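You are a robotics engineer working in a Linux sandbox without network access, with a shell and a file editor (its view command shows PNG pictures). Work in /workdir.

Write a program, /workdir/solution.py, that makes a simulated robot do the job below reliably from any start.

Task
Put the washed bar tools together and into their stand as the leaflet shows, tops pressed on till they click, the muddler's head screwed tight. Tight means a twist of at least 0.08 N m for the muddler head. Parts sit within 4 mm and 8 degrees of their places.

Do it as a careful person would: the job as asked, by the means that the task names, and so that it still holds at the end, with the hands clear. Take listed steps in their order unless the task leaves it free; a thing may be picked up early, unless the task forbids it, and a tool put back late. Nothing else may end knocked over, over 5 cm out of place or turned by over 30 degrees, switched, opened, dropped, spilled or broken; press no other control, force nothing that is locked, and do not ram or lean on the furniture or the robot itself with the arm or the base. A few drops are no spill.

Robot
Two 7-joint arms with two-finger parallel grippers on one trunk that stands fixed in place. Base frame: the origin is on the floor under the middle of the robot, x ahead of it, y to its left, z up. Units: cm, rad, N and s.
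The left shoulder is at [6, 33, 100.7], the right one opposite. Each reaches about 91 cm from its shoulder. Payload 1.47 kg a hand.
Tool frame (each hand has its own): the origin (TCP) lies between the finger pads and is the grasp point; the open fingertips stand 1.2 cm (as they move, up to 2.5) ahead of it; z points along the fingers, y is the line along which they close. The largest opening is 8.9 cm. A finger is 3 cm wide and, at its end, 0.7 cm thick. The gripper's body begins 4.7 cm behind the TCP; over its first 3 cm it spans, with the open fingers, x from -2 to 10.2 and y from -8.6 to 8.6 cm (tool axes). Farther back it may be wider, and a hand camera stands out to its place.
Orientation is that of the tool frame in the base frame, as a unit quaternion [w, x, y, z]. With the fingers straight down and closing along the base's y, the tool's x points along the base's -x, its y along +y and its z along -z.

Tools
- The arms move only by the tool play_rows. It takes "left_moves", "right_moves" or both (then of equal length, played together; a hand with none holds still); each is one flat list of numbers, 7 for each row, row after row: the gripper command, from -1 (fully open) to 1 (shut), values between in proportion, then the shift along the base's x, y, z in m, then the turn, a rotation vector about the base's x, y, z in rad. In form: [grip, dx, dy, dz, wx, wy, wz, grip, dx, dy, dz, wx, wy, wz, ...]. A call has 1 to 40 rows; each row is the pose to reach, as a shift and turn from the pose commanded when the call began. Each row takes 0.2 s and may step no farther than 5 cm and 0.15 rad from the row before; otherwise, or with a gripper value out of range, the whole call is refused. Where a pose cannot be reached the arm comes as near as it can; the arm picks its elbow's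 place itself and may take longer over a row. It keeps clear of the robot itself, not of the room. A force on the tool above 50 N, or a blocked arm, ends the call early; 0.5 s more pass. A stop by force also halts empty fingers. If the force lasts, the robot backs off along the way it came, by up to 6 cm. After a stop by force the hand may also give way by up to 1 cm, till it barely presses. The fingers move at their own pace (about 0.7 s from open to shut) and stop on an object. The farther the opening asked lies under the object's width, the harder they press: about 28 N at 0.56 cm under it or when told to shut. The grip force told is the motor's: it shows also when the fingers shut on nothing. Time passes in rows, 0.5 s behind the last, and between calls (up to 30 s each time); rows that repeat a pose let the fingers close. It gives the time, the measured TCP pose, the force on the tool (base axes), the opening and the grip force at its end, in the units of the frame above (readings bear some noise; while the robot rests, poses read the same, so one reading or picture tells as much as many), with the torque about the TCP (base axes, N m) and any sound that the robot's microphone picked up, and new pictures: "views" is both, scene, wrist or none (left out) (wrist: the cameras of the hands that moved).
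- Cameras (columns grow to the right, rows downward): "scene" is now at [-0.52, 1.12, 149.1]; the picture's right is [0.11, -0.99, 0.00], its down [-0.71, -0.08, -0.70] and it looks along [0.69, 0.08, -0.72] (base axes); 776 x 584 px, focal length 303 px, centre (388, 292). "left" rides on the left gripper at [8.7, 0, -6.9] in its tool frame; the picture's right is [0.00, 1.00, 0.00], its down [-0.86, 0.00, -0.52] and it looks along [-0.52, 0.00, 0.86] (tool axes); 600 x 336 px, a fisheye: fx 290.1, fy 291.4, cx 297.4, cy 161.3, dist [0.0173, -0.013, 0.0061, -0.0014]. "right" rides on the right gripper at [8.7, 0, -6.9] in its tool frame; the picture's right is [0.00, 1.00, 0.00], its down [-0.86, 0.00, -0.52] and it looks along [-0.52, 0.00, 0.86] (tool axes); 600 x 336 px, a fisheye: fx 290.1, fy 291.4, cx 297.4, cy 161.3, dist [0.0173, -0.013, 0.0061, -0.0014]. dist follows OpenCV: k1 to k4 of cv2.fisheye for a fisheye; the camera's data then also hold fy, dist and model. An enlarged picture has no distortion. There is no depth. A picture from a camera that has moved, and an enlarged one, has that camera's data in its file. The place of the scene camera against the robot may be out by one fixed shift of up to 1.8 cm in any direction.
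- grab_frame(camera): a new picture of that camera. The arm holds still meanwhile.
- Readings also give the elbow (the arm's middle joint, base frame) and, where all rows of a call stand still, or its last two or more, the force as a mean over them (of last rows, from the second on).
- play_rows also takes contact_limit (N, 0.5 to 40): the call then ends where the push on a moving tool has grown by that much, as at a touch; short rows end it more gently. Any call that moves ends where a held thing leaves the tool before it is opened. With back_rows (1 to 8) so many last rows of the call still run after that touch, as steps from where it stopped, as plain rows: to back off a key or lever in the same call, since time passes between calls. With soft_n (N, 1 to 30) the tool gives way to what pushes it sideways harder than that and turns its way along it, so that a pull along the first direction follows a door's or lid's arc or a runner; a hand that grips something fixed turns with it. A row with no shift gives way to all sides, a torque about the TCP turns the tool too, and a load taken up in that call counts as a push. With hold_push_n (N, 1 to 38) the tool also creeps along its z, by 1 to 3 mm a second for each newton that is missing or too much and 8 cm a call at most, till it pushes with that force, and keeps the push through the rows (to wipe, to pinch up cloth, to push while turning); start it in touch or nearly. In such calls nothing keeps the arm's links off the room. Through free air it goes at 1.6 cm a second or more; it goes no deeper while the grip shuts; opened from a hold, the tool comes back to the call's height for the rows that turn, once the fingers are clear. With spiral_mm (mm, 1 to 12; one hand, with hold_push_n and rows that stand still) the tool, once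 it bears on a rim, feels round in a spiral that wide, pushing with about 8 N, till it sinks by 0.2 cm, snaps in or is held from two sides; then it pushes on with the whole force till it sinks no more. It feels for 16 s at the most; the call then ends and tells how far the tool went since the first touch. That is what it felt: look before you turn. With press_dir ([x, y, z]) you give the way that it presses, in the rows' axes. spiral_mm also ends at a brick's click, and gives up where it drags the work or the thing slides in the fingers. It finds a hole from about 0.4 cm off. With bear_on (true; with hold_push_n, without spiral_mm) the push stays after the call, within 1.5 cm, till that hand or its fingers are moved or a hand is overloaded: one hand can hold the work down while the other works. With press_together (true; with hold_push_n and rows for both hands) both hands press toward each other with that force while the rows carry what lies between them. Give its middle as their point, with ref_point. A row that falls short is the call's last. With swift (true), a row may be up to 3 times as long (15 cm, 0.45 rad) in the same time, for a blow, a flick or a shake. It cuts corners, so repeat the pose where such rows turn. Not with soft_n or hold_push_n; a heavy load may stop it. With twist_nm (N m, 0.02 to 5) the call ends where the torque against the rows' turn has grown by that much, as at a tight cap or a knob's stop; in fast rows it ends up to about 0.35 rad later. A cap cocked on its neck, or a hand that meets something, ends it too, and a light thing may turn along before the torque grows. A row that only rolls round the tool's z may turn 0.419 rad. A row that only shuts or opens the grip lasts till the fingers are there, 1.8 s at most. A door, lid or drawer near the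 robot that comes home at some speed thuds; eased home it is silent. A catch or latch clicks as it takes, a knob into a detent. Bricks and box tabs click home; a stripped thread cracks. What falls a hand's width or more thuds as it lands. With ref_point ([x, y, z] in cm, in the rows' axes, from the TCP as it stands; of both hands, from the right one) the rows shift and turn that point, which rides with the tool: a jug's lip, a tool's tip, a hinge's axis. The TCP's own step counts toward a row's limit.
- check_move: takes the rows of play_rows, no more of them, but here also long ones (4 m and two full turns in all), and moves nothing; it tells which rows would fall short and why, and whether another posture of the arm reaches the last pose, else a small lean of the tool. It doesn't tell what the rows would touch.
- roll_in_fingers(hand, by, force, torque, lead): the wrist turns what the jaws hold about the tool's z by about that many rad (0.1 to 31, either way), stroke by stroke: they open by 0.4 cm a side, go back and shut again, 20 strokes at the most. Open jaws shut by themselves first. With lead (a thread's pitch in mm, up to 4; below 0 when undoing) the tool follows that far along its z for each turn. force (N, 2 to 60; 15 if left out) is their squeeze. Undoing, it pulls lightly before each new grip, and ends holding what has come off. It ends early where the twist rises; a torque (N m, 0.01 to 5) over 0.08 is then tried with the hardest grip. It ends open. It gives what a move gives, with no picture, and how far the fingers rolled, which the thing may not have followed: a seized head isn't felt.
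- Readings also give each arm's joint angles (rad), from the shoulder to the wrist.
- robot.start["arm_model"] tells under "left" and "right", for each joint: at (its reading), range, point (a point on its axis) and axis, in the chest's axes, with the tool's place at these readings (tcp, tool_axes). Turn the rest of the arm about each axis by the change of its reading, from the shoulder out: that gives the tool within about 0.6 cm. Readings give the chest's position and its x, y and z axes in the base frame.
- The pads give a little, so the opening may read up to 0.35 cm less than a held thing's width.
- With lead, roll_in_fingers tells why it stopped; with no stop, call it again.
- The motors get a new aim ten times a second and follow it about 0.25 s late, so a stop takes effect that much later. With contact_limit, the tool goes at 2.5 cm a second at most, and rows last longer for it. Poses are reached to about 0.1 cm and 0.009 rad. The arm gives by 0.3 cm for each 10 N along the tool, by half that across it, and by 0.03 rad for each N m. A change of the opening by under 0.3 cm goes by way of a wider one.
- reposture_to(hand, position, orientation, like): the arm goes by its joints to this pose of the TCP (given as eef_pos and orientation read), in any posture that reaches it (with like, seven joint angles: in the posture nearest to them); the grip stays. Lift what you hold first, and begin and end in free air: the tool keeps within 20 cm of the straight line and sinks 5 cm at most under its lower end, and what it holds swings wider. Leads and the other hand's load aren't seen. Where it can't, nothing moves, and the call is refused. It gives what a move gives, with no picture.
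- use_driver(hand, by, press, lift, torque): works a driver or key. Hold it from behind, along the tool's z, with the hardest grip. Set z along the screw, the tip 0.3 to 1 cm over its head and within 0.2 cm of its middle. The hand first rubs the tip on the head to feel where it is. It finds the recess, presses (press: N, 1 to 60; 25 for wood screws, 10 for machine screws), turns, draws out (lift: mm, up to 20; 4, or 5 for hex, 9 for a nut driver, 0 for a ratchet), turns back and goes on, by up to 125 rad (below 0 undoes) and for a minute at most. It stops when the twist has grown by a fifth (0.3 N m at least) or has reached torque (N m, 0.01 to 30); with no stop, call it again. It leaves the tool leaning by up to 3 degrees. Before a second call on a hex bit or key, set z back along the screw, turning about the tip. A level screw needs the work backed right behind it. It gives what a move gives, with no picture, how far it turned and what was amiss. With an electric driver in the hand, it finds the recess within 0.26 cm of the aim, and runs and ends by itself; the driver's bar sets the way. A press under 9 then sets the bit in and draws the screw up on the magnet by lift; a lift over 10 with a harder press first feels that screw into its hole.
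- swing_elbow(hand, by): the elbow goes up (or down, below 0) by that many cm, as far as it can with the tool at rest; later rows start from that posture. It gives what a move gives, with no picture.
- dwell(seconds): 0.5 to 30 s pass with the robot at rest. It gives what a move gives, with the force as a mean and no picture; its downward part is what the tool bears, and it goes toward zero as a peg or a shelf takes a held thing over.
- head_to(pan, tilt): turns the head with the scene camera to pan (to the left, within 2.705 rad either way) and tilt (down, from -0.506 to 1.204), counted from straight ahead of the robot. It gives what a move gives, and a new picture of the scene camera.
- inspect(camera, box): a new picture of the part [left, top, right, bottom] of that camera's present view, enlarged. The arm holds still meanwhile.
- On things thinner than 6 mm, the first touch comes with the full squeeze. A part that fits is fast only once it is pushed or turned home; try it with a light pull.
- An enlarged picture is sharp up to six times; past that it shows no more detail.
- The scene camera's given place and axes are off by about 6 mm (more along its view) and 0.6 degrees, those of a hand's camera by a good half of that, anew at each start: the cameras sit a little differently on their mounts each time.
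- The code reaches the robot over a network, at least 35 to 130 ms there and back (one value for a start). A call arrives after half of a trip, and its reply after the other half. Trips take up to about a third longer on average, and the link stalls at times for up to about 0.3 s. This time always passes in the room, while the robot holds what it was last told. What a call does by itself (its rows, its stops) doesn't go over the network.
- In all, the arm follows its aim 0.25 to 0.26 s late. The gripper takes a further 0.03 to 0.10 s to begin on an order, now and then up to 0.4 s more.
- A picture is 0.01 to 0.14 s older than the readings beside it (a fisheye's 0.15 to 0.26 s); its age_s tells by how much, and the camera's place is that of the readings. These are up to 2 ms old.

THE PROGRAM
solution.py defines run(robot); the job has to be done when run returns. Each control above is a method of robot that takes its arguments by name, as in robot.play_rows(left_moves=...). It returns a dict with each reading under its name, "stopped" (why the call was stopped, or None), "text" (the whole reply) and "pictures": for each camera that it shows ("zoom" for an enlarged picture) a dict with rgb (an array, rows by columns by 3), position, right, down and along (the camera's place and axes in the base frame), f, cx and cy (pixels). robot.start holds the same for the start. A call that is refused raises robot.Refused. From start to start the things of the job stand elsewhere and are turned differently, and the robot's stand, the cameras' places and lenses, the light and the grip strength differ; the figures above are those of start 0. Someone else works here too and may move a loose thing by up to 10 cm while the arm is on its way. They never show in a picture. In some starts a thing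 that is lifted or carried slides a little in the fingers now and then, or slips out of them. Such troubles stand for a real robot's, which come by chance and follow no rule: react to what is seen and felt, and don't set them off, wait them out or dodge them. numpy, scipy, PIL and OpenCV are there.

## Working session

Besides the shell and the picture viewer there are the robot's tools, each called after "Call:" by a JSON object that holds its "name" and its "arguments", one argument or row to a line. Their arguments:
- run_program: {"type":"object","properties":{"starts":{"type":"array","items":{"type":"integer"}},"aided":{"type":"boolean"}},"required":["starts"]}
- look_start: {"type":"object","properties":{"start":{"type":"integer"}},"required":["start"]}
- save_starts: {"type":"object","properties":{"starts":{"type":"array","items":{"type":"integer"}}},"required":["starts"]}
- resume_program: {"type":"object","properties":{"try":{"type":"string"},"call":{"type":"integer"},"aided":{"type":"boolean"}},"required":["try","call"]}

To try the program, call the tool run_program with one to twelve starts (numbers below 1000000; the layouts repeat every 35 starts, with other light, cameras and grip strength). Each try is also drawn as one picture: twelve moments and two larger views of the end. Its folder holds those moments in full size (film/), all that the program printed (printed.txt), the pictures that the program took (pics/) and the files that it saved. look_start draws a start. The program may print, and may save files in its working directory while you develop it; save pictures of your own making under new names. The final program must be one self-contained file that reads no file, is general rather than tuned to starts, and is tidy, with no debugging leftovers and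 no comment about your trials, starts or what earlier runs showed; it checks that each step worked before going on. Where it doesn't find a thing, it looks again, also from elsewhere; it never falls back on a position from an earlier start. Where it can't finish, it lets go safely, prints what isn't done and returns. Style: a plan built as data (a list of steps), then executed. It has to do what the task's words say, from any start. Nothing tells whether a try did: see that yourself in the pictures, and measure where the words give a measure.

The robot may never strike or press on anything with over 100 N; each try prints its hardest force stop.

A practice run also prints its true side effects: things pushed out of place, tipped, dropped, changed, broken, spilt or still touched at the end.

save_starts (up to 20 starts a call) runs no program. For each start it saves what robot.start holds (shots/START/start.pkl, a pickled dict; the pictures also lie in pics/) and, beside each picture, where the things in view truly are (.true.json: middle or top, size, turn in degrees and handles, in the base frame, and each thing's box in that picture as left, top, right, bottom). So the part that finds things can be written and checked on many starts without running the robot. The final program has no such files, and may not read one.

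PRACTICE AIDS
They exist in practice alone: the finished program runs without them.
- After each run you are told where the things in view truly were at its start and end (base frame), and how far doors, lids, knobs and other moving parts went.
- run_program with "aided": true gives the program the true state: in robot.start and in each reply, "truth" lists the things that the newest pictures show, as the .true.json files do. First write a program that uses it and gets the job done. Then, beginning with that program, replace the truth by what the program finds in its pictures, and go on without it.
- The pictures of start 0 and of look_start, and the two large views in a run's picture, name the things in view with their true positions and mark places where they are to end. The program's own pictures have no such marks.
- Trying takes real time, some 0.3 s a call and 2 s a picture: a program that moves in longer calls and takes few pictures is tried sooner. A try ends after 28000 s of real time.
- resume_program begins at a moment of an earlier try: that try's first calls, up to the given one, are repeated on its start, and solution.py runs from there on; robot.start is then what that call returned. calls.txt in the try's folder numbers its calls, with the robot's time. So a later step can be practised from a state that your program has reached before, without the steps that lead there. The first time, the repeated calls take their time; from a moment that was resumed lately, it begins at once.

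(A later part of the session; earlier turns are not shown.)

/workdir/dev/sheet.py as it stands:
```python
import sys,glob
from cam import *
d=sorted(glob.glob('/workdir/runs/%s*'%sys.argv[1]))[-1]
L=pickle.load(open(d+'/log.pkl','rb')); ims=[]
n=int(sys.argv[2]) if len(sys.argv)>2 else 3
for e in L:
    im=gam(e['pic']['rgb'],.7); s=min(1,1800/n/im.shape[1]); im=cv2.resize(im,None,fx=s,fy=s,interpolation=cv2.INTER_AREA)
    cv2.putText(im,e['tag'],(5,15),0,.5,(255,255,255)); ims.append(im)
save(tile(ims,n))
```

Call:
{"name": "run_program", "arguments": {
  "starts": [0,70,105,140],
  "aided": true
}}

```text
start 0: the program ran to its end; ended at 52 s after 39 calls; force stops 3, the hardest at 64 N; side effects: none; picture: runs/010_start0/film.png
truly, at the start (base frame, cm): brass shaker body middle [74.8, 28.6, 84.9], turned -86.0 degrees; bitters bottle middle [57.2, 33.4, 84.8], turned -75.0 degrees; wooden muddler handle middle [54.1, 17.4, 86.9], turned -72.0 degrees; large thimble measure middle [55.3, 1.9, 83.3], turned 49.0 degrees; small thimble measure middle [57.1, 9.2, 82.7], turned 44.0 degrees; brass stirrer middle [70.5, -18.2, 89.9], turned -98.0 degrees; brass stirrer middle [69.6, -25.2, 89.9], turned -98.0 degrees; cocktail pick middle [65.1, -17.6, 85.1], turned -98.0 degrees; cocktail pick middle [59.7, -16.8, 85.1], turned -98.0 degrees; cocktail pick middle [64.1, -24.5, 85.1], turned -98.0 degrees; cocktail pick middle [58.8, -23.8, 85.1], turned -98.0 degrees; julep strainer middle [76.0, -22.5, 87.6], turned -98.0 degrees; lemon reamer middle [53.3, -5.9, 86.3], turned -1.0 degrees; brass strainer top middle [66.2, 27.8, 82.5], turned 175.0 degrees; brass shaker cap middle [55.3, 22.9, 81.0], turned 91.0 degrees; muddler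 head middle [58.6, -8.3, 81.3], turned 62.0 degrees
truly, at the end (base frame, cm): brass shaker body middle [74.8, 28.6, 84.9], turned -86.0 degrees; bitters bottle middle [57.2, 33.4, 84.8], turned -75.0 degrees; wooden muddler handle middle [54.1, 17.4, 86.9], turned -72.0 degrees; large thimble measure middle [55.3, 1.9, 83.3], turned 49.0 degrees; small thimble measure middle [57.1, 9.2, 82.7], turned 44.0 degrees; brass stirrer middle [71.0, -18.0, 90.0], turned -89.0 degrees; brass stirrer middle [70.0, -24.8, 89.9], turned -111.0 degrees; cocktail pick middle [65.1, -17.6, 85.1], turned -98.0 degrees; cocktail pick middle [50.7, -3.1, 80.3], turned 85.0 degrees; cocktail pick middle [64.1, -24.5, 85.1], turned -98.0 degrees; cocktail pick middle [64.8, 4.9, 85.3], turned -98.0 degrees; julep strainer middle [76.0, -22.6, 87.6], turned -98.0 degrees; lemon reamer middle [53.3, -5.9, 86.3], turned -1.0 degrees; brass strainer top middle [66.2, 27.8, 82.5], turned 175.0 degrees; brass shaker cap middle [55.3, 22.9, 81.0], turned 91.0 degrees; muddler head middle [58.6, -8.3, 81.3], turned 62.0 degrees
ight hand): the force on the tool changed by as much as was asked; the commanded pose now lies on the row's line, as far along as t
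37.4 r  [64.43  1.34 92.59] e[-0.05 -0.01 -0.01] [0. 0. 0.] F[-0.1, 0.0, -0.4] T[-0.01, 0.0, 0.0] g2.01/0.0
38.7 r  [ 64.42   1.41 100.66] e[-0.06  0.06  0.06] [0. 0. 0.] F[-0.6, -0.7, 0.1] T[0.01, -0.01, 0.01] g2.01/0.1 heard: thud, thud
    TRUTH cocktail pick [65.1, -17.6, 85.1] -98.0 2 [80.6, 89.6]
    TRUTH cocktail pick [50.7, -3.1, 80.3] 85.0 84 [79.0, 81.5]
    TRUTH cocktail pick [64.1, -24.5, 85.1] -98.0 1 [80.6, 89.6]
    TRUTH cocktail pick [64.8, 4.9, 85.3] -98.0 3 [80.8, 89.8]
41.6 r pre [ 75.11 -21.96  97.31] e[0. 0. 0.] [0. 0. 0.] F[0.2, -0.7, 4.0] T[-0.01, 0.14, 0.04] g2.72/2.4 stops so far: 1, the hardest at 57 N stopped in row 11 (right hand): the force on the tool passed its limit at 57 N (the readings are from after the stop); the commanded pose is now the m
43.4 r down [ 75.36 -21.89  97.23] e[0. 0. 0.] [0. 0. 0.] F[-2.8, -0.3, 4.2] T[-0.2, 0.18, 0.1] g2.72/2.0 stops so far: 2, the hardest at 57 N stopped in row 6 (right hand): the force on the tool passed its limit at 57 N (the readings are from after the stop); the commanded pose is now the me
44.5 r trim [ 75.6  -21.82  97.32] e[0. 0. 0.] [0. 0. 0.] F[-4.2, -0.7, 5.6] T[-0.26, 0.22, 0.08] g2.72/2.2 stops so far: 3, the hardest at 64 N stopped in row 2 (right hand): the force on the tool passed its limit at 64 N (the readings are from after the stop); the commanded pose is now the me
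     left [-1.44 -0.42 -9.25]
45.7 r shut [ 75.63 -21.71  97.62] e[0.03 0.11 0.3 ] [-0.  -0.7  0. ] F[-3.0, 0.3, 8.0] T[-0.09, 0.33, 0.01] g0.0/21.7 stops so far: 3, the hardest at 64 N
46.8 r  [ 75.76 -21.69 105.23] e[ 0.16  0.13 -0.09] [ 0.1 -0.8 -0. ] F[0.2, 0.1, 1.1] T[0.0, 0.01, 0.01] g0.0/21.6 stops so far: 3, the hardest at 64 N
    TRUTH julep strainer [76.0, -22.6, 87.6] -98.0 0 [80.6, 94.6]
50.2 r over [75.52  6.8  92.35] e[ 0.17 -0.02 -0.22] [ 0.2 -0.8  0.1] F[-0.4, 1.2, -0.2] T[-0.01, 0.0, 0.02] g0.0/21.7 stops so far: 3, the hardest at 64 N
51.0 r trim [75.5   6.89 92.6 ] e[ 0.25  0.06 -0.11] [ 0.2 -0.8 -0. ] F[0.1, -0.4, -0.1] T[0.01, -0.02, 0.0] g0.0/21.7 stops so far: 3, the hardest at 64 N
     left [-0.15 -0.07 -0.03]
51.8 r trim [75.35  6.81 92.52] e[ 0.19  0.02 -0.17] [ 0.2 -0.8 -0. ] F[-1.0, 0.5, 0.5] T[-0.03, 0.04, 0.03] g0.0/22.0 stops so far: 3, the hardest at 64 N
     left [0.   0.01 0.05]
    [0.197, 0.92, 0.658, 1.302, -1.864, 0.803, 1.745]
LOST

start 70: the program ran to its end; ended at 75 s after 38 calls; force stops 0; side effects: none; picture: runs/010_start70/film.png
truly, at the start (base frame, cm): brass shaker body middle [74.8, 28.6, 84.9], turned -86.0 degrees; bitters bottle middle [57.2, 33.4, 84.8], turned -75.0 degrees; wooden muddler handle middle [54.1, 17.4, 86.9], turned -72.0 degrees; large thimble measure middle [55.3, 1.9, 83.3], turned 49.0 degrees; small thimble measure middle [57.1, 9.2, 82.7], turned 44.0 degrees; brass stirrer middle [70.5, -18.2, 89.9], turned -98.0 degrees; brass stirrer middle [69.6, -25.2, 89.9], turned -98.0 degrees; cocktail pick middle [65.1, -17.6, 85.1], turned -98.0 degrees; cocktail pick middle [59.7, -16.8, 85.1], turned -98.0 degrees; cocktail pick middle [64.1, -24.5, 85.1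], turned -98.0 degrees; cocktail pick middle [58.8, -23.8, 85.1], turned -98.0 degrees; julep strainer middle [76.0, -22.5, 87.6], turned -98.0 degrees; lemon reamer middle [53.3, -5.9, 86.3], turned -1.0 degrees; brass strainer top middle [66.2, 27.8, 82.5], turned 175.0 degrees; brass shaker cap middle [55.3, 22.9, 81.0], turned 91.0 degrees; muddler head middle [58.6, -8.3, 81.3], turned 62.0 degrees
truly, at the end (base frame, cm): brass shaker body middle [74.8, 28.6, 84.9], turned -86.0 degrees; bitters bottle middle [71.2, 6.7, 85.6], turned -81.0 degrees; wooden muddler handle middle [54.1, 17.4, 86.9], turned -72.0 degrees; large thimble measure middle [55.3, 1.9, 83.3], turned 49.0 degrees; small thimble measure middle [57.1, 9.2, 82.7], turned 44.0 degrees; brass stirrer middle [70.5, -18.3, 89.9], turned -98.0 degrees; brass stirrer middle [69.6, -25.2, 89.9], turned -98.0 degrees; cocktail pick middle [65.1, -17.6, 85.1], turned -98.0 degrees; cocktail pick middle [59.7, -16.9, 85.1], turned -98.0 degrees; cocktail pick middle [64.1, -24.5, 85.1], turned -98.0 degrees; cocktail pick middle [58.8, -23.8, 85.1], turned -98.0 degrees; julep strainer middle [76.0, -22.6, 87.6], turned -98.0 degrees; lemon reamer middle [53.3, -5.9, 86.3], turned -1.0 degrees; brass strainer top middle [66.2, 27.8, 82.5], turned 175.0 degrees; brass shaker cap middle [55.3, 22.9, 81.0], turned 91.0 degrees; muddler head middle [58.6, -8.3, 81.3], turned 62.0 degrees
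] F[-0.2, 0.6, 0.8] T[0.01, -0.02, -0.01] g2.07/27.6
34.3 r  [ 54.76 -16.21  99.  ] e[ 0.1  -0.15 -0.01] [-0.1  0.1 -0.2] F[0.4, 0.2, 0.1] T[-0.01, -0.05, 0.01] g2.07/27.5
37.9 r over [71.5   7.   95.52] e[-0.02  0.02  0.06] [-0.1  0.1 -0.1] F[-0.3, -1.3, -0.1] T[0.0, -0.01, -0.02] g2.07/27.8
38.6 r trim [71.54  6.98 95.38] e[ 0.01  0.02 -0.04] [-0.1  0.1 -0.1] F[-0.2, -0.5, -0.3] T[0.02, 0.01, -0.01] g2.07/27.9
     left [-0.02 -0.    0.08]
39.6 r trim [71.59  6.98 95.43] e[ 0.08  0.02 -0.04] [-0.1  0.1 -0.1] F[0.3, 0.3, 0.1] T[0.0, 0.01, 0.03] g2.07/27.9
     left [-0.07 -0.    0.03]
    [0.367, 0.937, 0.431, 0.843, -0.445, 1.082, 0.284]
    TRUTH bitters bottle [71.3, 6.9, 85.6] -85.0 0 [80.8, 90.4]
41.3 r on [71.52  6.99 95.08] e[0. 0. 0.] [0. 0. 0.] F[0.7, 0.2, 1.2] T[0.05, -0.03, 0.03] g2.07/27.4 stopped in row 4 (right hand): the force on the tool changed by as much as was asked; the commanded pose now lies on the row's line, as far along as t
58.6 r spiral [71.5   7.27 94.93] e[-0.02  0.28 -0.15] [ 0.3 -0.4 -1.3] F[0.1, -0.7, 8.3] T[-0.03, -0.05, -0.01] g2.07/27.7 the right tool went since the first touch: [-0.08, 0.25, -0.14]
head pan, tilt: [0.031, 0.768]
    TRUTH bitters bottle [71.3, 7.0, 85.7] -84.0 2 [80.8, 90.5]
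61.2 r spiral [71.55  7.23 94.91] e[ 0.05 -0.04 -0.02] [-0.1 -0.4  0.9] F[0.2, -1.5, 13.1] T[-0.05, 0.0, -0.01] g2.07/27.7
head pan, tilt: [0.031, 0.768]
63.8 r spiral [71.6   7.27 94.9 ] e[ 0.05  0.04 -0.01] [ 0.1 -0.2  0. ] F[-2.5, -3.0, 17.3] T[-0.14, 0.0, -0.04] g2.07/27.9
head pan, tilt: [0.031, 0.768]
66.4 r spiral [71.55  7.29 93.12] e[-0.05  0.02 -1.78] [0. 0. 0.] F[-5.7, -3.3, 20.6] T[-0.14, 0.14, -0.03] g2.06/28.0
head pan, tilt: [0.031, 0.768]
69.1 r spiral [71.73  7.4  92.95] e[ 0.18  0.11 -0.17] [ 0.6 -0.6  0.1] F[-2.2, -3.4, 28.7] T[-0.05, 0.1, 0.02] g2.06/27.9
head pan, tilt: [0.031, 0.768]
72.2 r spiral [71.89  7.21 91.17] e[0. 0. 0.] [0. 0. 0.] F[-2.1, -1.3, 1.9] T[-0.09, 0.12, 0.01] g2.06/28.0 stops so far: 1 stopped in row 10 (right hand): the arm was blocked; the commanded pose is now the measured one
stopped in row 10 (right hand): the arm was blocked; the commanded pose is now the measured one
73.8 r  [71.88  7.21 91.16] e[-0.01  0.   -0.01] [-0.1 -0.  -0. ] F[0.8, 0.0, -0.5] T[-0.02, 0.01, 0.0] g3.2/0.1 stops so far: 1
74.7 r  [72.13  7.47 95.1 ] e[ 0.24  0.26 -0.07] [ 0.  -0.2 -0. ] F[0.2, -1.1, 1.5] T[-0.01, 0.02, 0.01] g3.2/0.1 stops so far: 1
    TRUTH bitters bottle [71.2, 6.7, 85.6] -81.0 0 [80.8, 90.4]

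start 105: the program ran to its end; ended at 254 s after 160 calls; force stops 0; side effects: bt muddler is still touched; picture: runs/010_start105/film.png
truly, at the start (base frame, cm): brass shaker body middle [74.8, 28.6, 84.9], turned -86.0 degrees; bitters bottle middle [57.2, 33.4, 84.8], turned -75.0 degrees; wooden muddler handle middle [54.1, 17.4, 86.9], turned -72.0 degrees; large thimble measure middle [55.3, 1.9, 83.3], turned 49.0 degrees; small thimble measure middle [57.1, 9.2, 82.7], turned 44.0 degrees; brass stirrer middle [70.5, -18.2, 89.9], turned -98.0 degrees; brass stirrer middle [69.6, -25.2, 89.9], turned -98.0 degrees; cocktail pick middle [65.1, -17.6, 85.1], turned -98.0 degrees; cocktail pick middle [59.7, -16.8, 85.1], turned -98.0 degrees; cocktail pick middle [64.1, -24.5, 85.1], turned -98.0 degrees; cocktail pick middle [58.8, -23.8, 85.1], turned -98.0 degrees; julep strainer middle [76.0, -22.5, 87.6], turned -98.0 degrees; lemon reamer middle [53.3, -5.9, 86.3], turned -1.0 degrees; brass strainer top middle [66.2, 27.8, 82.5], turned 175.0 degrees; brass shaker cap middle [55.3, 22.9, 81.0], turned 91.0 degrees; muddler head middle [58.6, -8.3, 81.3], turned 62.0 degrees
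truly, at the end (base frame, cm): brass shaker body middle [74.8, 28.6, 84.9], turned -86.0 degrees; bitters bottle middle [57.2, 33.4, 84.8], turned -75.0 degrees; wooden muddler handle middle [71.1, 0.4, 87.7], turned -103.0 degrees; large thimble measure middle [66.1, 15.0, 84.1], turned 50.0 degrees; small thimble measure middle [65.5, 9.8, 83.5], turned 46.0 degrees; brass stirrer middle [70.5, -18.2, 89.9], turned -98.0 degrees; brass stirrer middle [69.6, -25.2, 89.9], turned -98.0 degrees; cocktail pick middle [65.1, -17.6, 85.1], turned -98.0 degrees; cocktail pick middle [59.7, -16.8, 85.1], turned -98.0 degrees; cocktail pick middle [64.1, -24.5, 85.1], turned -98.0 degrees; cocktail pick middle [58.8, -23.8, 85.1], turned -98.0 degrees; julep strainer middle [76.0, -22.5, 87.6], turned -98.0 degrees; lemon reamer middle [71.2, -5.4, 87.1], turned 13.0 degrees; brass strainer top middle [66.2, 27.8, 82.5], turned 175.0 degrees; brass shaker cap middle [55.3, 22.9, 81.0], turned 91.0 degrees; muddler head middle [71.1, 0.3, 94.7], turned 16.0 degrees
 0.5  88.8 ] e[-0.06 -0.03 -0.02] [ 0.2 -0.1 -0.7] F[-0.6, -0.8, -0.4] T[0.02, -0.04, -0.1] g2.16/27.1
244.4 r tight [71.08  0.31 96.25] e[-0.06 -0.03 -0.01] [-0.   0.1  0.5] F[-0.1, -0.1, 0.0] T[0.01, 0.02, 0.14] g2.64/26.2
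244.4 l  [69.66  0.49 88.8 ] e[-0.06 -0.04 -0.02] [ 0.1 -0.1 -0.6] F[-0.3, -0.1, -0.1] T[-0.03, -0.01, -0.17] g2.16/27.3
245.4 r tight [71.1   0.3  96.25] e[-0.04 -0.04 -0.01] [0.1 0.1 0.6] F[-0.4, 0.3, -0.4] T[0.0, 0.03, 0.24] g2.64/26.7
245.4 l  [69.66  0.49 88.8 ] e[-0.06 -0.04 -0.02] [ 0.2 -0.1 -0.7] F[0.8, -0.1, 0.3] T[-0.03, 0.01, -0.19] g2.09/26.6
246.4 r tight [71.11  0.35 96.25] e[-0.02  0.   -0.01] [-0.1  0.1  0.5] F[0.6, -0.1, -0.8] T[-0.03, 0.01, 0.23] g2.64/26.7
246.4 l  [69.67  0.53 88.8 ] e[-0.05  0.   -0.02] [ 0.1 -0.1 -0.8] F[0.7, 0.3, 0.1] T[-0.01, 0.01, -0.26] g2.15/27.2
247.4 r tight [71.12  0.34 96.25] e[-0.01 -0.01 -0.01] [-0.1  0.2  0.6] F[-0.7, -0.2, -0.2] T[0.01, 0.04, 0.25] g2.64/26.8
247.4 l  [69.68  0.51 88.8 ] e[-0.04 -0.02 -0.02] [ 0.1 -0.1 -0.8] F[0.2, 0.8, -0.2] T[-0.03, -0.01, -0.22] g2.15/27.5
248.5 r tight [71.1   0.37 96.25] e[-0.02  0.02 -0.01] [-0.1  0.1  0.8] F[-0.1, -0.7, 2.6] T[-0.02, 0.02, 0.26] g2.64/26.6
248.5 l  [69.69  0.53 88.8 ] e[-0.03  0.   -0.02] [ 0.1 -0.1 -0.8] F[1.2, 1.0, 0.0] T[-0.02, 0.02, -0.24] g2.15/26.5
249.5 r tight [71.08  0.32 96.26] e[-0.04 -0.04  0.  ] [0.1 0.2 0.8] F[-0.3, -0.1, -0.5] T[0.0, 0.05, 0.22] g2.64/26.8
249.5 l  [69.68  0.49 88.8 ] e[-0.04 -0.04 -0.02] [ 0.2 -0.1 -0.7] F[1.5, 0.1, 0.6] T[0.0, -0.01, -0.17] g2.15/27.4
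250.5 r tight [71.09  0.3  96.26] e[-0.03 -0.06  0.  ] [0.1 0.3 0.5] F[0.8, 1.3, 0.0] T[0.02, 0.08, 0.13] g2.64/26.3
250.5 l  [69.68  0.48 88.8 ] e[-0.04 -0.05 -0.02] [ 0.2 -0.1 -0.5] F[0.2, -1.6, -0.2] T[0.06, -0.1, -0.13] g2.15/27.0
251.5 r tight [71.06  0.36 96.25] e[-0.05 -0.   -0.01] [0.1 0.1 0.3] F[0.2, 1.6, 0.3] T[0.05, 0.1, 0.09] g2.64/26.3
251.5 l  [69.68  0.53 88.8 ] e[-0.04  0.   -0.02] [ 0.2 -0.2 -0.5] F[0.2, 0.1, -0.4] T[0.1, -0.11, -0.1] g2.15/26.5
    TRUTH wooden muddler handle [71.1, 0.4, 87.7] -103.0 0 [80.8, 94.6]
    TRUTH muddler head [71.1, 0.3, 94.7] 15.0 0 [93.3, 96.0]
252.7 r  [71.12  0.22 96.26] e[ 0.01 -0.14  0.  ] [0.  0.2 0.3] F[-0.8, 0.2, 0.0] T[0.02, 0.03, -0.01] g3.65/0.1
253.7 r  [ 71.14   0.36 102.06] e[ 0.03 -0.   -0.2 ] [0.1 0.2 0.4] F[0.0, 0.7, -1.1] T[0.02, -0.03, 0.0] g3.65/0.0
    TRUTH wooden muddler handle [71.1, 0.4, 87.7] -103.0 0 [80.8, 94.6]
    TRUTH muddler head [71.1, 0.3, 94.7] 16.0 0 [93.3, 96.0]

start 140: the program ran to its end; ended at 88 s after 67 calls; force stops 0; side effects: none; picture: runs/010_start140/film.png
truly, at the start (base frame, cm): brass shaker body middle [74.8, 28.6, 84.9], turned -86.0 degrees; bitters bottle middle [57.2, 33.4, 84.8], turned -75.0 degrees; wooden muddler handle middle [54.1, 17.4, 86.9], turned -72.0 degrees; large thimble measure middle [55.3, 1.9, 83.3], turned 49.0 degrees; small thimble measure middle [57.1, 9.2, 82.7], turned 44.0 degrees; brass stirrer middle [70.5, -18.2, 89.9], turned -98.0 degrees; brass stirrer middle [69.6, -25.2, 89.9], turned -98.0 degrees; cocktail pick middle [65.1, -17.6, 85.1], turned -98.0 degrees; cocktail pick middle [59.7, -16.8, 85.1], turned -98.0 degrees; cocktail pick middle [64.1, -24.5, 85.1], turned -98.0 degrees; cocktail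 pick middle [58.8, -23.8, 85.1], turned -98.0 degrees; julep strainer middle [76.0, -22.5, 87.6], turned -98.0 degrees; lemon reamer middle [53.3, -5.9, 86.3], turned -1.0 degrees; brass strainer top middle [66.2, 27.8, 82.5], turned 175.0 degrees; brass shaker cap middle [55.3, 22.9, 81.0], turned 91.0 degrees; muddler head middle [58.6, -8.3, 81.3], turned 62.0 degrees
truly, at the end (base frame, cm): brass shaker body middle [74.7, 13.9, 85.7], turned -93.0 degrees; bitters bottle middle [57.2, 33.4, 84.8], turned -75.0 degrees; wooden muddler handle middle [54.1, 17.4, 86.9], turned -72.0 degrees; large thimble measure middle [55.3, 1.9, 83.3], turned 49.0 degrees; small thimble measure middle [57.1, 9.2, 82.7], turned 44.0 degrees; brass stirrer middle [70.5, -18.2, 89.9], turned -98.0 degrees; brass stirrer middle [69.6, -25.2, 89.9], turned -98.0 degrees; cocktail pick middle [65.1, -17.6, 85.1], turned -98.0 degrees; cocktail pick middle [59.7, -16.8, 85.1], turned -98.0 degrees; cocktail pick middle [64.1, -24.5, 85.1], turned -98.0 degrees; cocktail pick middle [58.8, -23.8, 85.1], turned -98.0 degrees; julep strainer middle [76.0, -22.5, 87.6], turned -98.0 degrees; lemon reamer middle [53.3, -5.9, 86.3], turned -1.0 degrees; brass strainer top middle [74.7, 13.9, 92.3], turned 168.0 degrees; brass shaker cap middle [74.8, 13.8, 94.5], turned 108.0 degrees; muddler head middle [58.6, -8.3, 81.3], turned 62.0 degrees
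on the row's line, as far along as t
    TRUTH brass strainer top [74.7, 13.9, 92.3] 166.0 0 [89.7, 94.9]
    TRUTH brass shaker cap [74.7, 14.0, 94.6] 106.0 0 [93.6, 95.7]
71.8 l spiral [74.38 14.08 96.88] e[ 0.02 -0.01 -0.02] [-0.2 -0.5 -0. ] F[-1.0, -0.4, 5.9] T[0.02, 0.1, 0.0] g3.18/28.7 stops so far: 1
stops so far: 1
    TRUTH brass strainer top [74.7, 13.9, 92.3] 166.0 0 [89.7, 94.8]
    TRUTH brass shaker cap [74.8, 14.0, 94.6] 106.0 0 [93.5, 95.7]
74.5 l spiral [74.47 14.04 96.78] e[ 0.09 -0.04 -0.1 ] [-0.1 -0.6  0. ] F[-2.0, 0.6, 11.8] T[-0.02, -0.02, 0.0] g3.18/27.4 heard: snap stops so far: 1
stops so far: 1
    TRUTH brass strainer top [74.9, 13.9, 92.3] 166.0 1 [89.7, 94.9]
    TRUTH brass shaker cap [74.9, 13.9, 94.5] 106.0 1 [93.4, 95.6]
77.2 l spiral [74.57 13.98 96.77] e[ 0.1  -0.06 -0.01] [-0.3 -0.4  0. ] F[-2.9, 0.9, 18.3] T[-0.07, 0.01, 0.04] g3.18/27.6 stops so far: 1
stops so far: 1
    TRUTH brass strainer top [75.0, 13.9, 92.3] 167.0 1 [89.7, 94.9]
    TRUTH brass shaker cap [75.0, 13.9, 94.5] 106.0 1 [93.4, 95.6]
79.8 l spiral [74.57 13.99 96.04] e[ 0.    0.01 -0.73] [ 0.  -0.1 -0.1] F[-3.7, 0.7, 23.8] T[0.01, 0.13, -0.02] g3.18/28.4 stops so far: 1
stops so far: 1
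    TRUTH brass strainer top [74.9, 13.9, 92.3] 167.0 1 [89.7, 94.9]
    TRUTH brass shaker cap [74.9, 13.9, 94.5] 107.0 1 [93.4, 95.6]
82.5 l spiral [74.67 13.91 96.02] e[ 0.1  -0.08 -0.02] [-0.1 -0.6  0.1] F[-5.6, 0.8, 28.7] T[-0.04, 0.08, 0.01] g3.18/28.0 stops so far: 1
stops so far: 1
    TRUTH brass strainer top [75.0, 13.8, 92.3] 167.0 1 [89.7, 94.9]
    TRUTH brass shaker cap [75.0, 13.8, 94.5] 107.0 1 [93.4, 95.6]
85.6 l spiral [74.76 13.93 96.09] e[0. 0. 0.] [0. 0. 0.] F[-2.6, -0.3, 2.5] T[0.02, 0.08, 0.01] g3.18/27.8 heard: pop stops so far: 2 stopped in row 10 (left hand): the arm was blocked; the commanded pose is now the measured one
stopped in row 10 (left hand): the arm was blocked; the commanded pose is now the measured one
    TRUTH brass strainer top [75.1, 13.8, 92.3] 168.0 2 [89.7, 95.0]
    TRUTH brass shaker cap [75.1, 13.8, 94.6] 107.0 1 [93.5, 95.7]
86.7 l  [74.8  13.92 95.85] e[ 0.04 -0.01 -0.24] [0. 0. 0.] F[0.3, 0.4, -0.1] T[-0.03, 0.01, -0.01] g4.63/0.1 heard: snap stops so far: 2
87.6 l  [74.8  13.94 99.06] e[ 0.04  0.01 -0.03] [-0.1 -0.1 -0. ] F[0.0, 0.0, 0.7] T[0.02, 0.0, -0.03] g4.63/0.0 stops so far: 2
    TRUTH brass strainer top [74.7, 13.9, 92.3] 168.0 0 [89.7, 94.8]
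    TRUTH brass shaker cap [74.8, 13.8, 94.5] 108.0 1 [93.4, 95.5]
```

```bash
cd /workdir; grep -v "^head pan\|^stops so" runs/010_start140/printed.txt | cut -c1-190 | sed -n 22,62p; echo; grep -v "^head pan\|^stops so\|TRUTH wooden" runs/010_start105/printed.txt | awk '/ rp /{c++} c>=3' | cut -c1-170 | grep -v " r  \| back" | head -64
```

```text
     left [ 0.01 -0.05 -0.  ]
27.4 l shut [65.82 27.86 86.82] e[-0.01  0.05  0.04] [-0.2 -0.   0.3] F[-0.1, -0.8, -0.3] T[-0.01, -0.01, -0.03] g2.55/27.8
28.4 l  [65.79 27.83 91.88] e[-0.04  0.02  0.1 ] [-0.   0.1  0.2] F[0.0, 0.5, -1.4] T[0.04, 0.0, 0.0] g2.55/27.7
    TRUTH brass strainer top [66.2, 27.8, 87.7] 175.0 0 [85.1, 90.2]
31.2 l over [74.16 14.25 97.95] e[-0.11  0.13  0.15] [0.1 0.1 0.1] F[-0.8, 0.0, -0.4] T[0.01, -0.02, -0.04] g2.55/27.8
32.0 l trim [74.34 14.14 97.82] e[-0.    0.1   0.12] [0.1 0.1 0.1] F[0.0, 0.2, 0.2] T[-0.01, -0.01, -0.01] g2.55/28.1
     left [-0.07 -0.02 -0.02]
32.8 l trim [74.22 14.16 97.8 ] e[-0.08  0.13  0.11] [0.1 0.1 0.1] F[0.0, -0.7, 0.1] T[-0.02, -0.03, 0.01] g2.55/27.5
     left [ 0.05 -0.04 -0.  ]
    [0.161, 0.475, 0.133, 1.581, -0.113, 0.569, 0.082]
    TRUTH brass shaker body [74.5, 14.1, 85.7] -96.0 0 [80.8, 90.6]
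    TRUTH brass strainer top [74.6, 14.0, 93.5] 165.0 1 [91.0, 96.1]
34.8 l on [74.27 14.04 96.56] e[0. 0. 0.] [0. 0. 0.] F[-0.1, -0.1, -0.8] T[-0.01, -0.09, 0.0] g2.55/27.7 heard: snap stopped in row 7 (left hand): the force on the tool changed by as much as
    TRUTH brass shaker body [74.6, 14.0, 85.7] -96.0 1 [80.8, 90.7]
    TRUTH brass strainer top [74.6, 14.0, 92.3] 165.0 1 [89.7, 94.9]
37.5 l spiral [74.37 13.99 96.56] e[ 0.1  -0.05  0.  ] [-0.2 -0.3 -0. ] F[-1.9, -0.1, 6.0] T[-0.03, 0.04, 0.02] g2.55/27.7
    TRUTH brass shaker body [74.6, 14.0, 85.7] -96.0 1 [80.8, 90.7]
    TRUTH brass strainer top [74.7, 13.9, 92.3] 165.0 1 [89.7, 94.9]
40.1 l spiral [74.41 14.   96.55] e[ 0.04  0.01 -0.01] [-0.2 -0.5 -0. ] F[-2.1, 1.5, 11.7] T[-0.06, 0.01, -0.02] g2.55/27.9
    TRUTH brass shaker body [74.7, 14.0, 85.7] -96.0 1 [80.7, 90.7]
    TRUTH brass strainer top [74.8, 13.9, 92.3] 165.0 1 [89.7, 94.9]
42.8 l spiral [74.52 13.97 96.56] e[ 0.11 -0.03  0.01] [-0.1 -0.7 -0. ] F[-1.2, 0.6, 17.4] T[0.02, -0.06, 0.0] g2.55/27.5
    TRUTH brass shaker body [74.7, 14.0, 85.7] -96.0 2 [80.7, 90.8]
    TRUTH brass strainer top [74.9, 13.9, 92.3] 165.0 2 [89.6, 95.0]
45.4 l spiral [74.57 13.93 96.52] e[ 0.05 -0.04 -0.04] [-0.2 -0.4  0.1] F[-3.1, 1.3, 23.4] T[-0.01, -0.03, 0.03] g2.55/28.4
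    TRUTH brass shaker body [74.8, 13.9, 85.8] -96.0 2 [80.7, 90.8]
    TRUTH brass strainer top [75.0, 13.8, 92.3] 165.0 2 [89.6, 95.0]
48.1 l spiral [74.67 13.88 96.31] e[ 0.1  -0.05 -0.21] [-0.  -0.4 -0. ] F[-5.4, 1.2, 29.6] T[0.02, 0.03, 0.09] g2.55/27.9
    TRUTH brass shaker body [74.8, 13.9, 85.8] -95.0 2 [80.7, 90.8]
    TRUTH brass strainer top [75.1, 13.8, 92.3] 166.0 2 [89.6, 95.0]
51.2 l spiral [74.69 13.89 96.31] e[0. 0. 0.] [0. 0. 0.] F[-2.2, 0.5, 2.7] T[0.02, 0.18, 0.08] g2.55/28.3 stops so far: 1 stopped in row 10 (left hand): the arm was blocked; the commanded po
stopped in row 10 (left hand): the arm was blocked; the commanded pose is now the measured one
    TRUTH brass shaker body [74.8, 13.9, 85.8] -95.0 2 [80.7, 90.8]
    TRUTH brass strainer top [75.1, 13.8, 92.3] 166.0 2 [89.7, 95.0]
52.3 l  [74.81 13.9  96.19] e[ 0.12  0.01 -0.12] [0. 0. 0.] F[-0.2, 0.2, 0.3] T[0.0, -0.01, 0.01] g4.0/0.1 stops so far: 1
53.8 l  [74.96 13.92 99.98] e[ 0.27  0.03 -0.33] [-0.1  0.2 -0. ] F[0.6, -0.1, -0.2] T[0.05, -0.02, -0.03] g4.0/0.2 stops so far: 1
    TRUTH brass shaker body [74.6, 13.9, 85.7] -95.0 0 [80.8, 90.6]
    TRUTH brass strainer top [74.6, 13.9, 92.3] 166.0 0 [89.7, 94.8]
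57.6 l pre [55.08 23.29 85.27] e[ 0.09  0.21 -0.15] [-0.2 -0.2  0.1] F[-0.1, 0.4, 0.3] T[0.01, -0.01, 0.0] g4.63/0.0 stops so far: 1
58.6 l down [55.17 23.22 83.29] e[ 0.18  0.14 -0.13] [-0.2 -0.3  0.1] F[0.0, -0.1, 0.1] T[-0.01, -0.03, -0.01] g4.63/0.2 stops so far: 1
59.4 l trim [54.94 23.09 83.37] e[ 0.05  0.1  -0.13] [-0.2 -0.3  0.1] F[0.3, -0.3, 0.2] T[-0.02, -0.03, 0.02] g4.63/0.0 stops so far: 1

84.6 l rp [ 61.73   1.26 104.  ] e[-0.01 -0.    0.  ] [ 0.2 -0.1  0.1] F[-0.2, -0.3, 0.1] T[-0.03, 0.01, 0.01] g4.63/0.1
[-0.253, 0.291, 0.993, 2.166, -2.398, 1.035, 2.424]
86.2 l  [61.7   1.14 89.02] e[-0.04 -0.12 -0.05] [ 0.1 -0.1 -0. ] F[-0.8, -0.3, 0.9] T[-0.02, 0.03, -0.03] g3.38/0.2
90.1 l  [69.64  0.59 88.69] e[-0.06  0.02 -0.1 ] [ 0.1  0.  -0. ] F[0.0, 0.0, 0.7] T[0.01, -0.02, 0.02] g3.38/0.1
90.9 l trim [69.73  0.6  88.83] e[-0.01  0.05 -0.02] [ 0.1 -0.1 -0. ] F[-0.1, 0.3, -1.0] T[-0.03, 0.0, 0.05] g3.38/0.0
     left [-0.03 -0.03 -0.04]
91.8 l trim [69.71  0.59 88.81] e[-0.01  0.06 -0.01] [ 0.1  0.  -0. ] F[0.7, 0.3, -0.1] T[0.01, -0.02, 0.03] g3.38/0.1
     left [-0.01 -0.02 -0.02]
92.8 l  [69.63  0.49 88.82] e[-0.09 -0.04 -0.  ] [ 0.1 -0.1 -0. ] F[-0.2, 0.3, -0.2] T[0.01, -0.04, -0.02] g2.19/26.9
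[-0.033, 0.838, 0.735, 1.906, -2.737, 1.241, 2.45]
96.3 r over [71.33  0.53 98.61] e[-0.01  0.07  0.02] [-0.2  0.1  0.1] F[-0.5, 0.1, 0.5] T[-0.02, 0.01, -0.03] g2.62/27.5
97.1 r trim [71.31  0.43 98.64] e[-0.03  0.01  0.06] [-0.2  0.1  0.1] F[0.7, 0.0, -0.3] T[0.01, -0.03, -0.03] g2.62/26.9
     left [ 0.03  0.03 -0.05]
97.9 r trim [71.3   0.42 98.52] e[-0.05 -0.02 -0.03] [-0.2  0.1  0.1] F[0.3, -0.8, -0.1] T[0.02, 0.01, -0.04] g2.62/27.1
     left [0.04 0.04 0.07]
    [0.08, 0.846, 0.798, 1.049, -0.778, 1.162, 0.634]
    TRUTH muddler head [71.2, 0.4, 96.3] 47.0 0 [94.9, 97.6]
    TRUTH muddler head [71.2, 0.4, 96.3] 47.0 0 [94.9, 97.6]
100.5 r on [71.28  0.43 97.28] e[0. 0. 0.] [0. 0. 0.] F[-0.6, -0.2, 1.0] T[0.0, 0.04, 0.01] g2.62/27.1 stopped in row 8 (right hand): the force on the tool changed by as 
    TRUTH muddler head [71.2, 0.4, 95.0] 47.0 0 [93.7, 96.4]
117.9 r spiral [71.11  0.3  97.28] e[-0.17 -0.13  0.  ] [ 0.6 -0.9 -0.3] F[2.7, 1.5, 5.0] T[0.09, -0.14, 0.05] g2.62/27.0 the right tool went since the first touch: [-0.1
    TRUTH muddler head [71.0, 0.3, 95.0] 47.0 1 [93.7, 96.4]
125.2 r turn [71.16  0.27 96.11] e[-0.16 -0.1  -0.63] [0.2 0.9 0.1] F[2.1, 4.1, 1.0] T[0.08, -0.06, -0.02] g2.64/27.4
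125.2 l  [69.63  0.48 88.84] e[-0.09 -0.05  0.02] [ 0.1 -0.2 -0.3] F[-1.1, -3.5, 2.9] T[0.05, -0.08, -0.01] g2.16/27.1
    TRUTH muddler head [71.1, 0.3, 95.1] -23.0 0 [93.7, 96.4]
133.2 r turn [71.17  0.33 96.21] e[-0.15 -0.04 -0.53] [0.2 1.2 0.2] F[0.6, 3.2, 1.6] T[0.08, 0.04, -0.03] g2.63/27.0
133.2 l  [69.68  0.46 88.82] e[-0.04 -0.07 -0.  ] [ 0.2  0.1 -0.1] F[0.2, -2.7, -0.2] T[0.04, 0.06, 0.01] g2.16/26.7
    TRUTH muddler head [71.2, 0.3, 95.0] -93.0 0 [93.6, 96.3]
140.7 r turn [71.18  0.33 96.14] e[-0.14 -0.04 -0.6 ] [ 0.1  1.1 -0. ] F[-0.4, 2.4, 1.1] T[0.13, -0.01, 0.05] g2.64/26.9
140.7 l  [69.7   0.47 88.85] e[-0.02 -0.06  0.03] [ 0.2  0.  -0. ] F[0.6, -2.2, 0.3] T[0.08, 0.03, -0.05] g2.16/26.5
    TRUTH muddler head [71.2, 0.3, 95.0] -163.0 0 [93.6, 96.3]
148.1 r turn [71.12  0.33 96.19] e[-0.2  -0.04 -0.55] [0.2 1.  0. ] F[1.0, 2.2, -0.6] T[0.17, -0.01, 0.03] g2.64/26.6
148.1 l  [69.6   0.46 88.81] e[-0.12 -0.07 -0.01] [-0.  -0.1 -0.1] F[-0.6, -2.6, 0.0] T[-0.11, 0.03, -0.02] g2.16/26.5
    TRUTH muddler head [71.1, 0.3, 94.9] 126.0 0 [93.6, 96.3]
155.8 r turn [71.14  0.26 96.14] e[-0.18 -0.11 -0.6 ] [0.3 1.2 0. ] F[-0.5, 2.1, 1.7] T[-0.02, -0.02, 0.01] g2.69/27.2
155.8 l  [69.65  0.43 88.81] e[-0.07 -0.1  -0.01] [ 0.2  0.  -0.2] F[1.7, -3.0, -0.1] T[0.08, -0.06, -0.08] g2.16/26.9
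    TRUTH muddler head [71.2, 0.2, 94.9] 56.0 0 [93.6, 96.3]
163.3 r turn [71.15  0.3  96.17] e[-0.17 -0.07 -0.57] [ 0.2  1.2 -0.1] F[-1.3, 3.5, 0.5] T[0.13, 0.02, 0.02] g2.63/26.8
163.3 l  [69.66  0.44 88.81] e[-0.06 -0.09 -0.01] [ 0.2  0.1 -0.1] F[1.1, -3.5, 0.0] T[0.06, 0.04, -0.02] g2.16/26.1
    TRUTH muddler head [71.2, 0.3, 94.9] -14.0 0 [93.5, 96.3]
171.1 r turn [71.15  0.27 96.2 ] e[-0.17 -0.1  -0.54] [ 0.4  1.  -0.1] F[0.2, 2.5, 2.2] T[0.05, 0.01, 0.0] g2.69/27.1
171.1 l  [69.63  0.42 88.82] e[-0.09 -0.11 -0.  ] [ 0.2 -0.1 -0.2] F[-0.3, -3.1, 0.1] T[0.09, -0.13, -0.05] g2.16/27.2
    TRUTH muddler head [71.1, 0.3, 94.9] -84.0 0 [93.5, 96.2]
178.5 r turn [71.13  0.29 96.23] e[-0.19 -0.08 -0.51] [0.3 1.3 0.2] F[-0.3, 2.0, 1.9] T[-0.01, -0.01, 0.01] g2.69/26.8
178.5 l  [69.65  0.43 88.8 ] e[-0.07 -0.1  -0.02] [ 0.2 -0.1 -0. ] F[0.1, -1.7, -1.0] T[0.1, 0.0, -0.04] g2.16/26.2
    TRUTH muddler head [71.2, 0.3, 94.9] -154.0 0 [93.5, 96.2]
186.5 r turn [71.12  0.33 96.23] e[-0.2  -0.04 -0.51] [0.2 1.2 0.1] F[-1.6, 2.5, 1.5] T[0.03, 0.13, 0.01] g2.68/26.8
186.5 l  [69.67  0.42 88.79] e[-0.05 -0.11 -0.03] [ 0.2  0.1 -0.1] F[0.5, -3.1, 0.1] T[0.12, 0.01, -0.05] g2.16/26.6
    TRUTH muddler head [71.2, 0.3, 94.8] 136.0 0 [93.5, 96.2]
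194.5 r turn [71.14  0.3  96.19] e[-0.18 -0.07 -0.55] [0.2 1.2 0.1] F[0.3, 3.0, 0.5] T[0.11, 0.03, 0.02] g2.68/26.6
194.5 l  [69.67  0.44 88.8 ] e[-0.05 -0.09 -0.02] [ 0.2  0.1 -0.2] F[-0.2, -3.3, 0.4] T[0.09, 0.06, -0.09] g2.16/26.7
    TRUTH muddler head [71.2, 0.3, 94.8] 66.0 0 [93.4, 96.2]
202.5 r turn [71.16  0.34 96.16] e[-0.16 -0.03 -0.58] [0.1 1.2 0.1] F[-0.9, 2.9, 1.4] T[0.07, 0.03, 0.0] g2.67/27.1
202.5 l  [69.67  0.47 88.81] e[-0.05 -0.06 -0.01] [ 0.2  0.1 -0.1] F[-0.7, -3.2, -0.6] T[0.06, 0.01, -0.02] g2.16/27.2
    TRUTH muddler head [71.2, 0.3, 94.8] -4.0 0 [93.4, 96.1]
210.1 r turn [71.14  0.28 96.13] e[-0.18 -0.09 -0.61] [ 0.1  1.1 -0. ] F[-1.0, 1.7, -0.3] T[0.1, 0.1, 0.0] g2.69/27.1
210.1 l  [69.66  0.43 88.82] e[-0.06 -0.1  -0.  ] [ 0.1 -0.1 -0.1] F[0.8, -2.7, 0.5] T[0.07, -0.06, -0.02] g2.16/26.8
    TRUTH muddler head [71.2, 0.3, 94.8] -74.0 0 [93.4, 96.1]
217.5 r turn [71.1   0.31 96.17] e[-0.22 -0.06 -0.57] [0.2 0.9 0.1] F[2.0, 2.8, 0.0] T[0.02, 0.06, 0.01] g2.7/26.4
217.5 l  [69.63  0.47 88.79] e[-0.09 -0.06 -0.03] [ 0.2 -0.2 -0.2] F[-0.8, -2.6, -0.2] T[0.2, -0.2, -0.1] g2.16/26.6
    TRUTH muddler head [71.1, 0.3, 94.7] -143.0 0 [93.4, 96.1]
225.0 r turn [71.13  0.28 96.22] e[-0.19 -0.09 -0.52] [ 0.2  1.  -0.2] F[2.0, 2.9, 1.9] T[0.07, -0.02, 0.01] g2.64/26.6
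225.0 l  [69.63  0.46 88.8 ] e[-0.09 -0.07 -0.02] [ 0.2 -0.1 -0.2] F[-0.8, -3.3, 0.3] T[0.19, -0.08, -0.08] g2.16/27.0
    TRUTH muddler head [71.2, 0.3, 94.7] 146.0 1 [93.3, 96.1]
```

```bash
cd /workdir; grep -v "^head pan\|^stops so" runs/010_start0/printed.txt | cut -c1-170 | sed -n 4,52p | grep -v "64.1, -24.5\|65.1, -17.6"; cd dev; python3 sheet.py 010_start0 4
```

```text
9.4 r pre [ 58.31 -23.69  91.28] e[0.1  0.03 0.09] [-0.1 -0.1  0. ] F[-0.4, 0.1, 0.5] T[0.03, 0.02, -0.02] g2.07/0.0
10.3 r down [ 58.27 -23.73  89.13] e[ 0.06 -0.01 -0.06] [-0.1 -0.   0. ] F[0.2, -0.1, -0.7] T[0.0, 0.01, 0.01] g2.07/0.1
11.1 r trim [ 58.2  -23.73  89.28] e[ 0.02 -0.02  0.05] [-0.2 -0.1  0.1] F[0.2, 0.2, -0.3] T[0.03, -0.01, 0.0] g2.07/0.0
     left [ 0.01  0.01 -0.09]
12.1 r shut [ 58.18 -23.73  89.24] e[ 0.   -0.02  0.01] [-0.1 -0.1  0. ] F[0.8, 0.6, -0.4] T[0.0, -0.01, 0.0] g1.17/27.3
13.1 r  [ 58.19 -23.71  97.14] e[ 0.01 -0.   -0.09] [-0.2 -0.   0.1] F[0.6, -1.4, -0.9] T[0.02, 0.01, -0.01] g1.17/27.6
    TRUTH cocktail pick [59.7, -16.8, 85.1] -98.0 2 [80.6, 89.6]
    TRUTH cocktail pick [58.8, -23.7, 93.0] -98.0 1 [88.5, 97.5]
16.7 r over [64.37  4.91 92.96] e[-0.05 -0.02 -0.03] [-0.1 -0.   0. ] F[0.0, 0.5, -1.0] T[0.0, 0.0, -0.02] g1.17/28.3
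17.6 r trim [64.37  4.93 92.99] e[-0.07 -0.02 -0.02] [-0.1 -0.   0. ] F[0.3, 0.1, -0.7] T[0.0, -0.02, 0.0] g1.17/28.0
     left [0.05 0.   0.  ]
18.4 r trim [64.48  4.94 93.  ] e[ 0.01 -0.01 -0.02] [-0.1 -0.   0. ] F[0.5, -1.0, -0.1] T[0.01, 0.01, 0.01] g1.17/28.2
     left [-0.06 -0.01 -0.01]
    [0.115, 0.696, 0.78, 1.515, -1.197, 0.981, 1.475]
    TRUTH cocktail pick [59.7, -16.8, 85.1] -98.0 2 [80.6, 89.6]
    TRUTH cocktail pick [65.1, 4.9, 88.8] -98.0 1 [84.3, 93.3]
20.5 r in [64.45  4.98 89.6 ] e[-0.02  0.03 -0.02] [-0.2 -0.   0.1] F[0.1, 0.2, 0.2] T[-0.01, -0.04, 0.03] g1.17/27.7
21.4 r  [64.45  4.99 89.59] e[-0.02  0.04 -0.03] [-0.2 -0.   0.1] F[0.4, 0.5, 1.1] T[-0.02, 0.0, 0.04] g1.99/0.1
22.5 r  [64.55  4.99 97.61] e[ 0.08  0.04 -0.01] [-0.2  0.1 -0. ] F[0.5, -1.8, -0.3] T[0.0, -0.01, -0.01] g1.99/0.0
    TRUTH cocktail pick [59.7, -16.8, 85.1] -98.0 2 [80.6, 89.6]
    TRUTH cocktail pick [64.8, 4.9, 85.3] -98.0 3 [80.8, 89.8]
26.2 r pre [ 59.21 -16.69  91.31] e[0.1  0.03 0.12] [-0.1 -0.1  0. ] F[-0.3, -0.2, 0.6] T[-0.03, -0.02, 0.01] g2.12/0.2
27.1 r down [ 59.16 -16.71  89.32] e[0.05 0.01 0.13] [-0.2 -0.1  0.1] F[-0.7, -0.3, 0.0] T[0.0, -0.03, -0.03] g2.12/0.1
27.9 r trim [ 59.17 -16.71  89.32] e[0.09 0.01 0.2 ] [-0.1 -0.1  0. ] F[-0.6, 0.4, 0.3] T[0.01, -0.01, 0.0] g2.12/0.0
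     left [-0.06 -0.01 -0.13]
29.6 r shut [ 59.09 -16.75  89.2 ] e[ 0.01 -0.03  0.08] [-0.1 -0.1  0. ] F[0.1, 0.5, 1.5] T[0.01, 0.02, 0.02] g1.15/27.7
30.6 r  [ 59.09 -16.82  97.01] e[ 0.01 -0.1  -0.11] [-0.1 -0.   0. ] F[0.8, 0.1, 0.0] T[0.0, 0.05, 0.02] g1.15/27.8
    TRUTH cocktail pick [59.8, -16.9, 92.9] -98.0 1 [88.4, 97.4]
    TRUTH cocktail pick [64.8, 4.9, 85.3] -98.0 3 [80.8, 89.8]
33.7 r over [64.38  1.36 92.9 ] e[-0.03  0.03 -0.09] [-0.1 -0.1  0. ] F[-0.7, 0.6, -0.1] T[0.0, 0.0, -0.01] g1.15/28.1
34.5 r trim [64.37  1.35 93.04] e[-0.05  0.03 -0.01] [-0.1 -0.1  0. ] F[-0.1, -0.1, -0.6] T[0.02, -0.01, 0.01] g1.15/27.9
     left [ 0.04 -0.02 -0.05]
35.2 r trim [64.37  1.34 93.04] e[-0.07  0.03  0.02] [-0.1 -0.1  0. ] F[-0.5, -0.7, 0.6] T[-0.04, -0.01, 0.03] g1.15/27.9
     left [ 0.04 -0.01 -0.05]
    [-0.019, 0.637, 0.84, 1.634, -1.213, 0.93, 1.477]
    TRUTH cocktail pick [65.1, 1.3, 88.9] -98.0 1 [84.4, 93.5]
    TRUTH cocktail pick [64.8, 4.9, 85.3] -98.0 3 [80.8, 89.8]
36.5 r in [64.48  1.35 92.6 ] e[0. 0. 0.] [0. 0. 0.] F[-1.0, 0.3, 1.5] T[-0.01, 0.0, 0.0] g1.15/27.8 stopped in row 3 (right hand): the force on the tool changed by as mu
37.4 r  [64.43  1.34 92.59] e[-0.05 -0.01 -0.01] [0. 0. 0.] F[-0.1, 0.0, -0.4] T[-0.01, 0.0, 0.0] g2.01/0.0
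```

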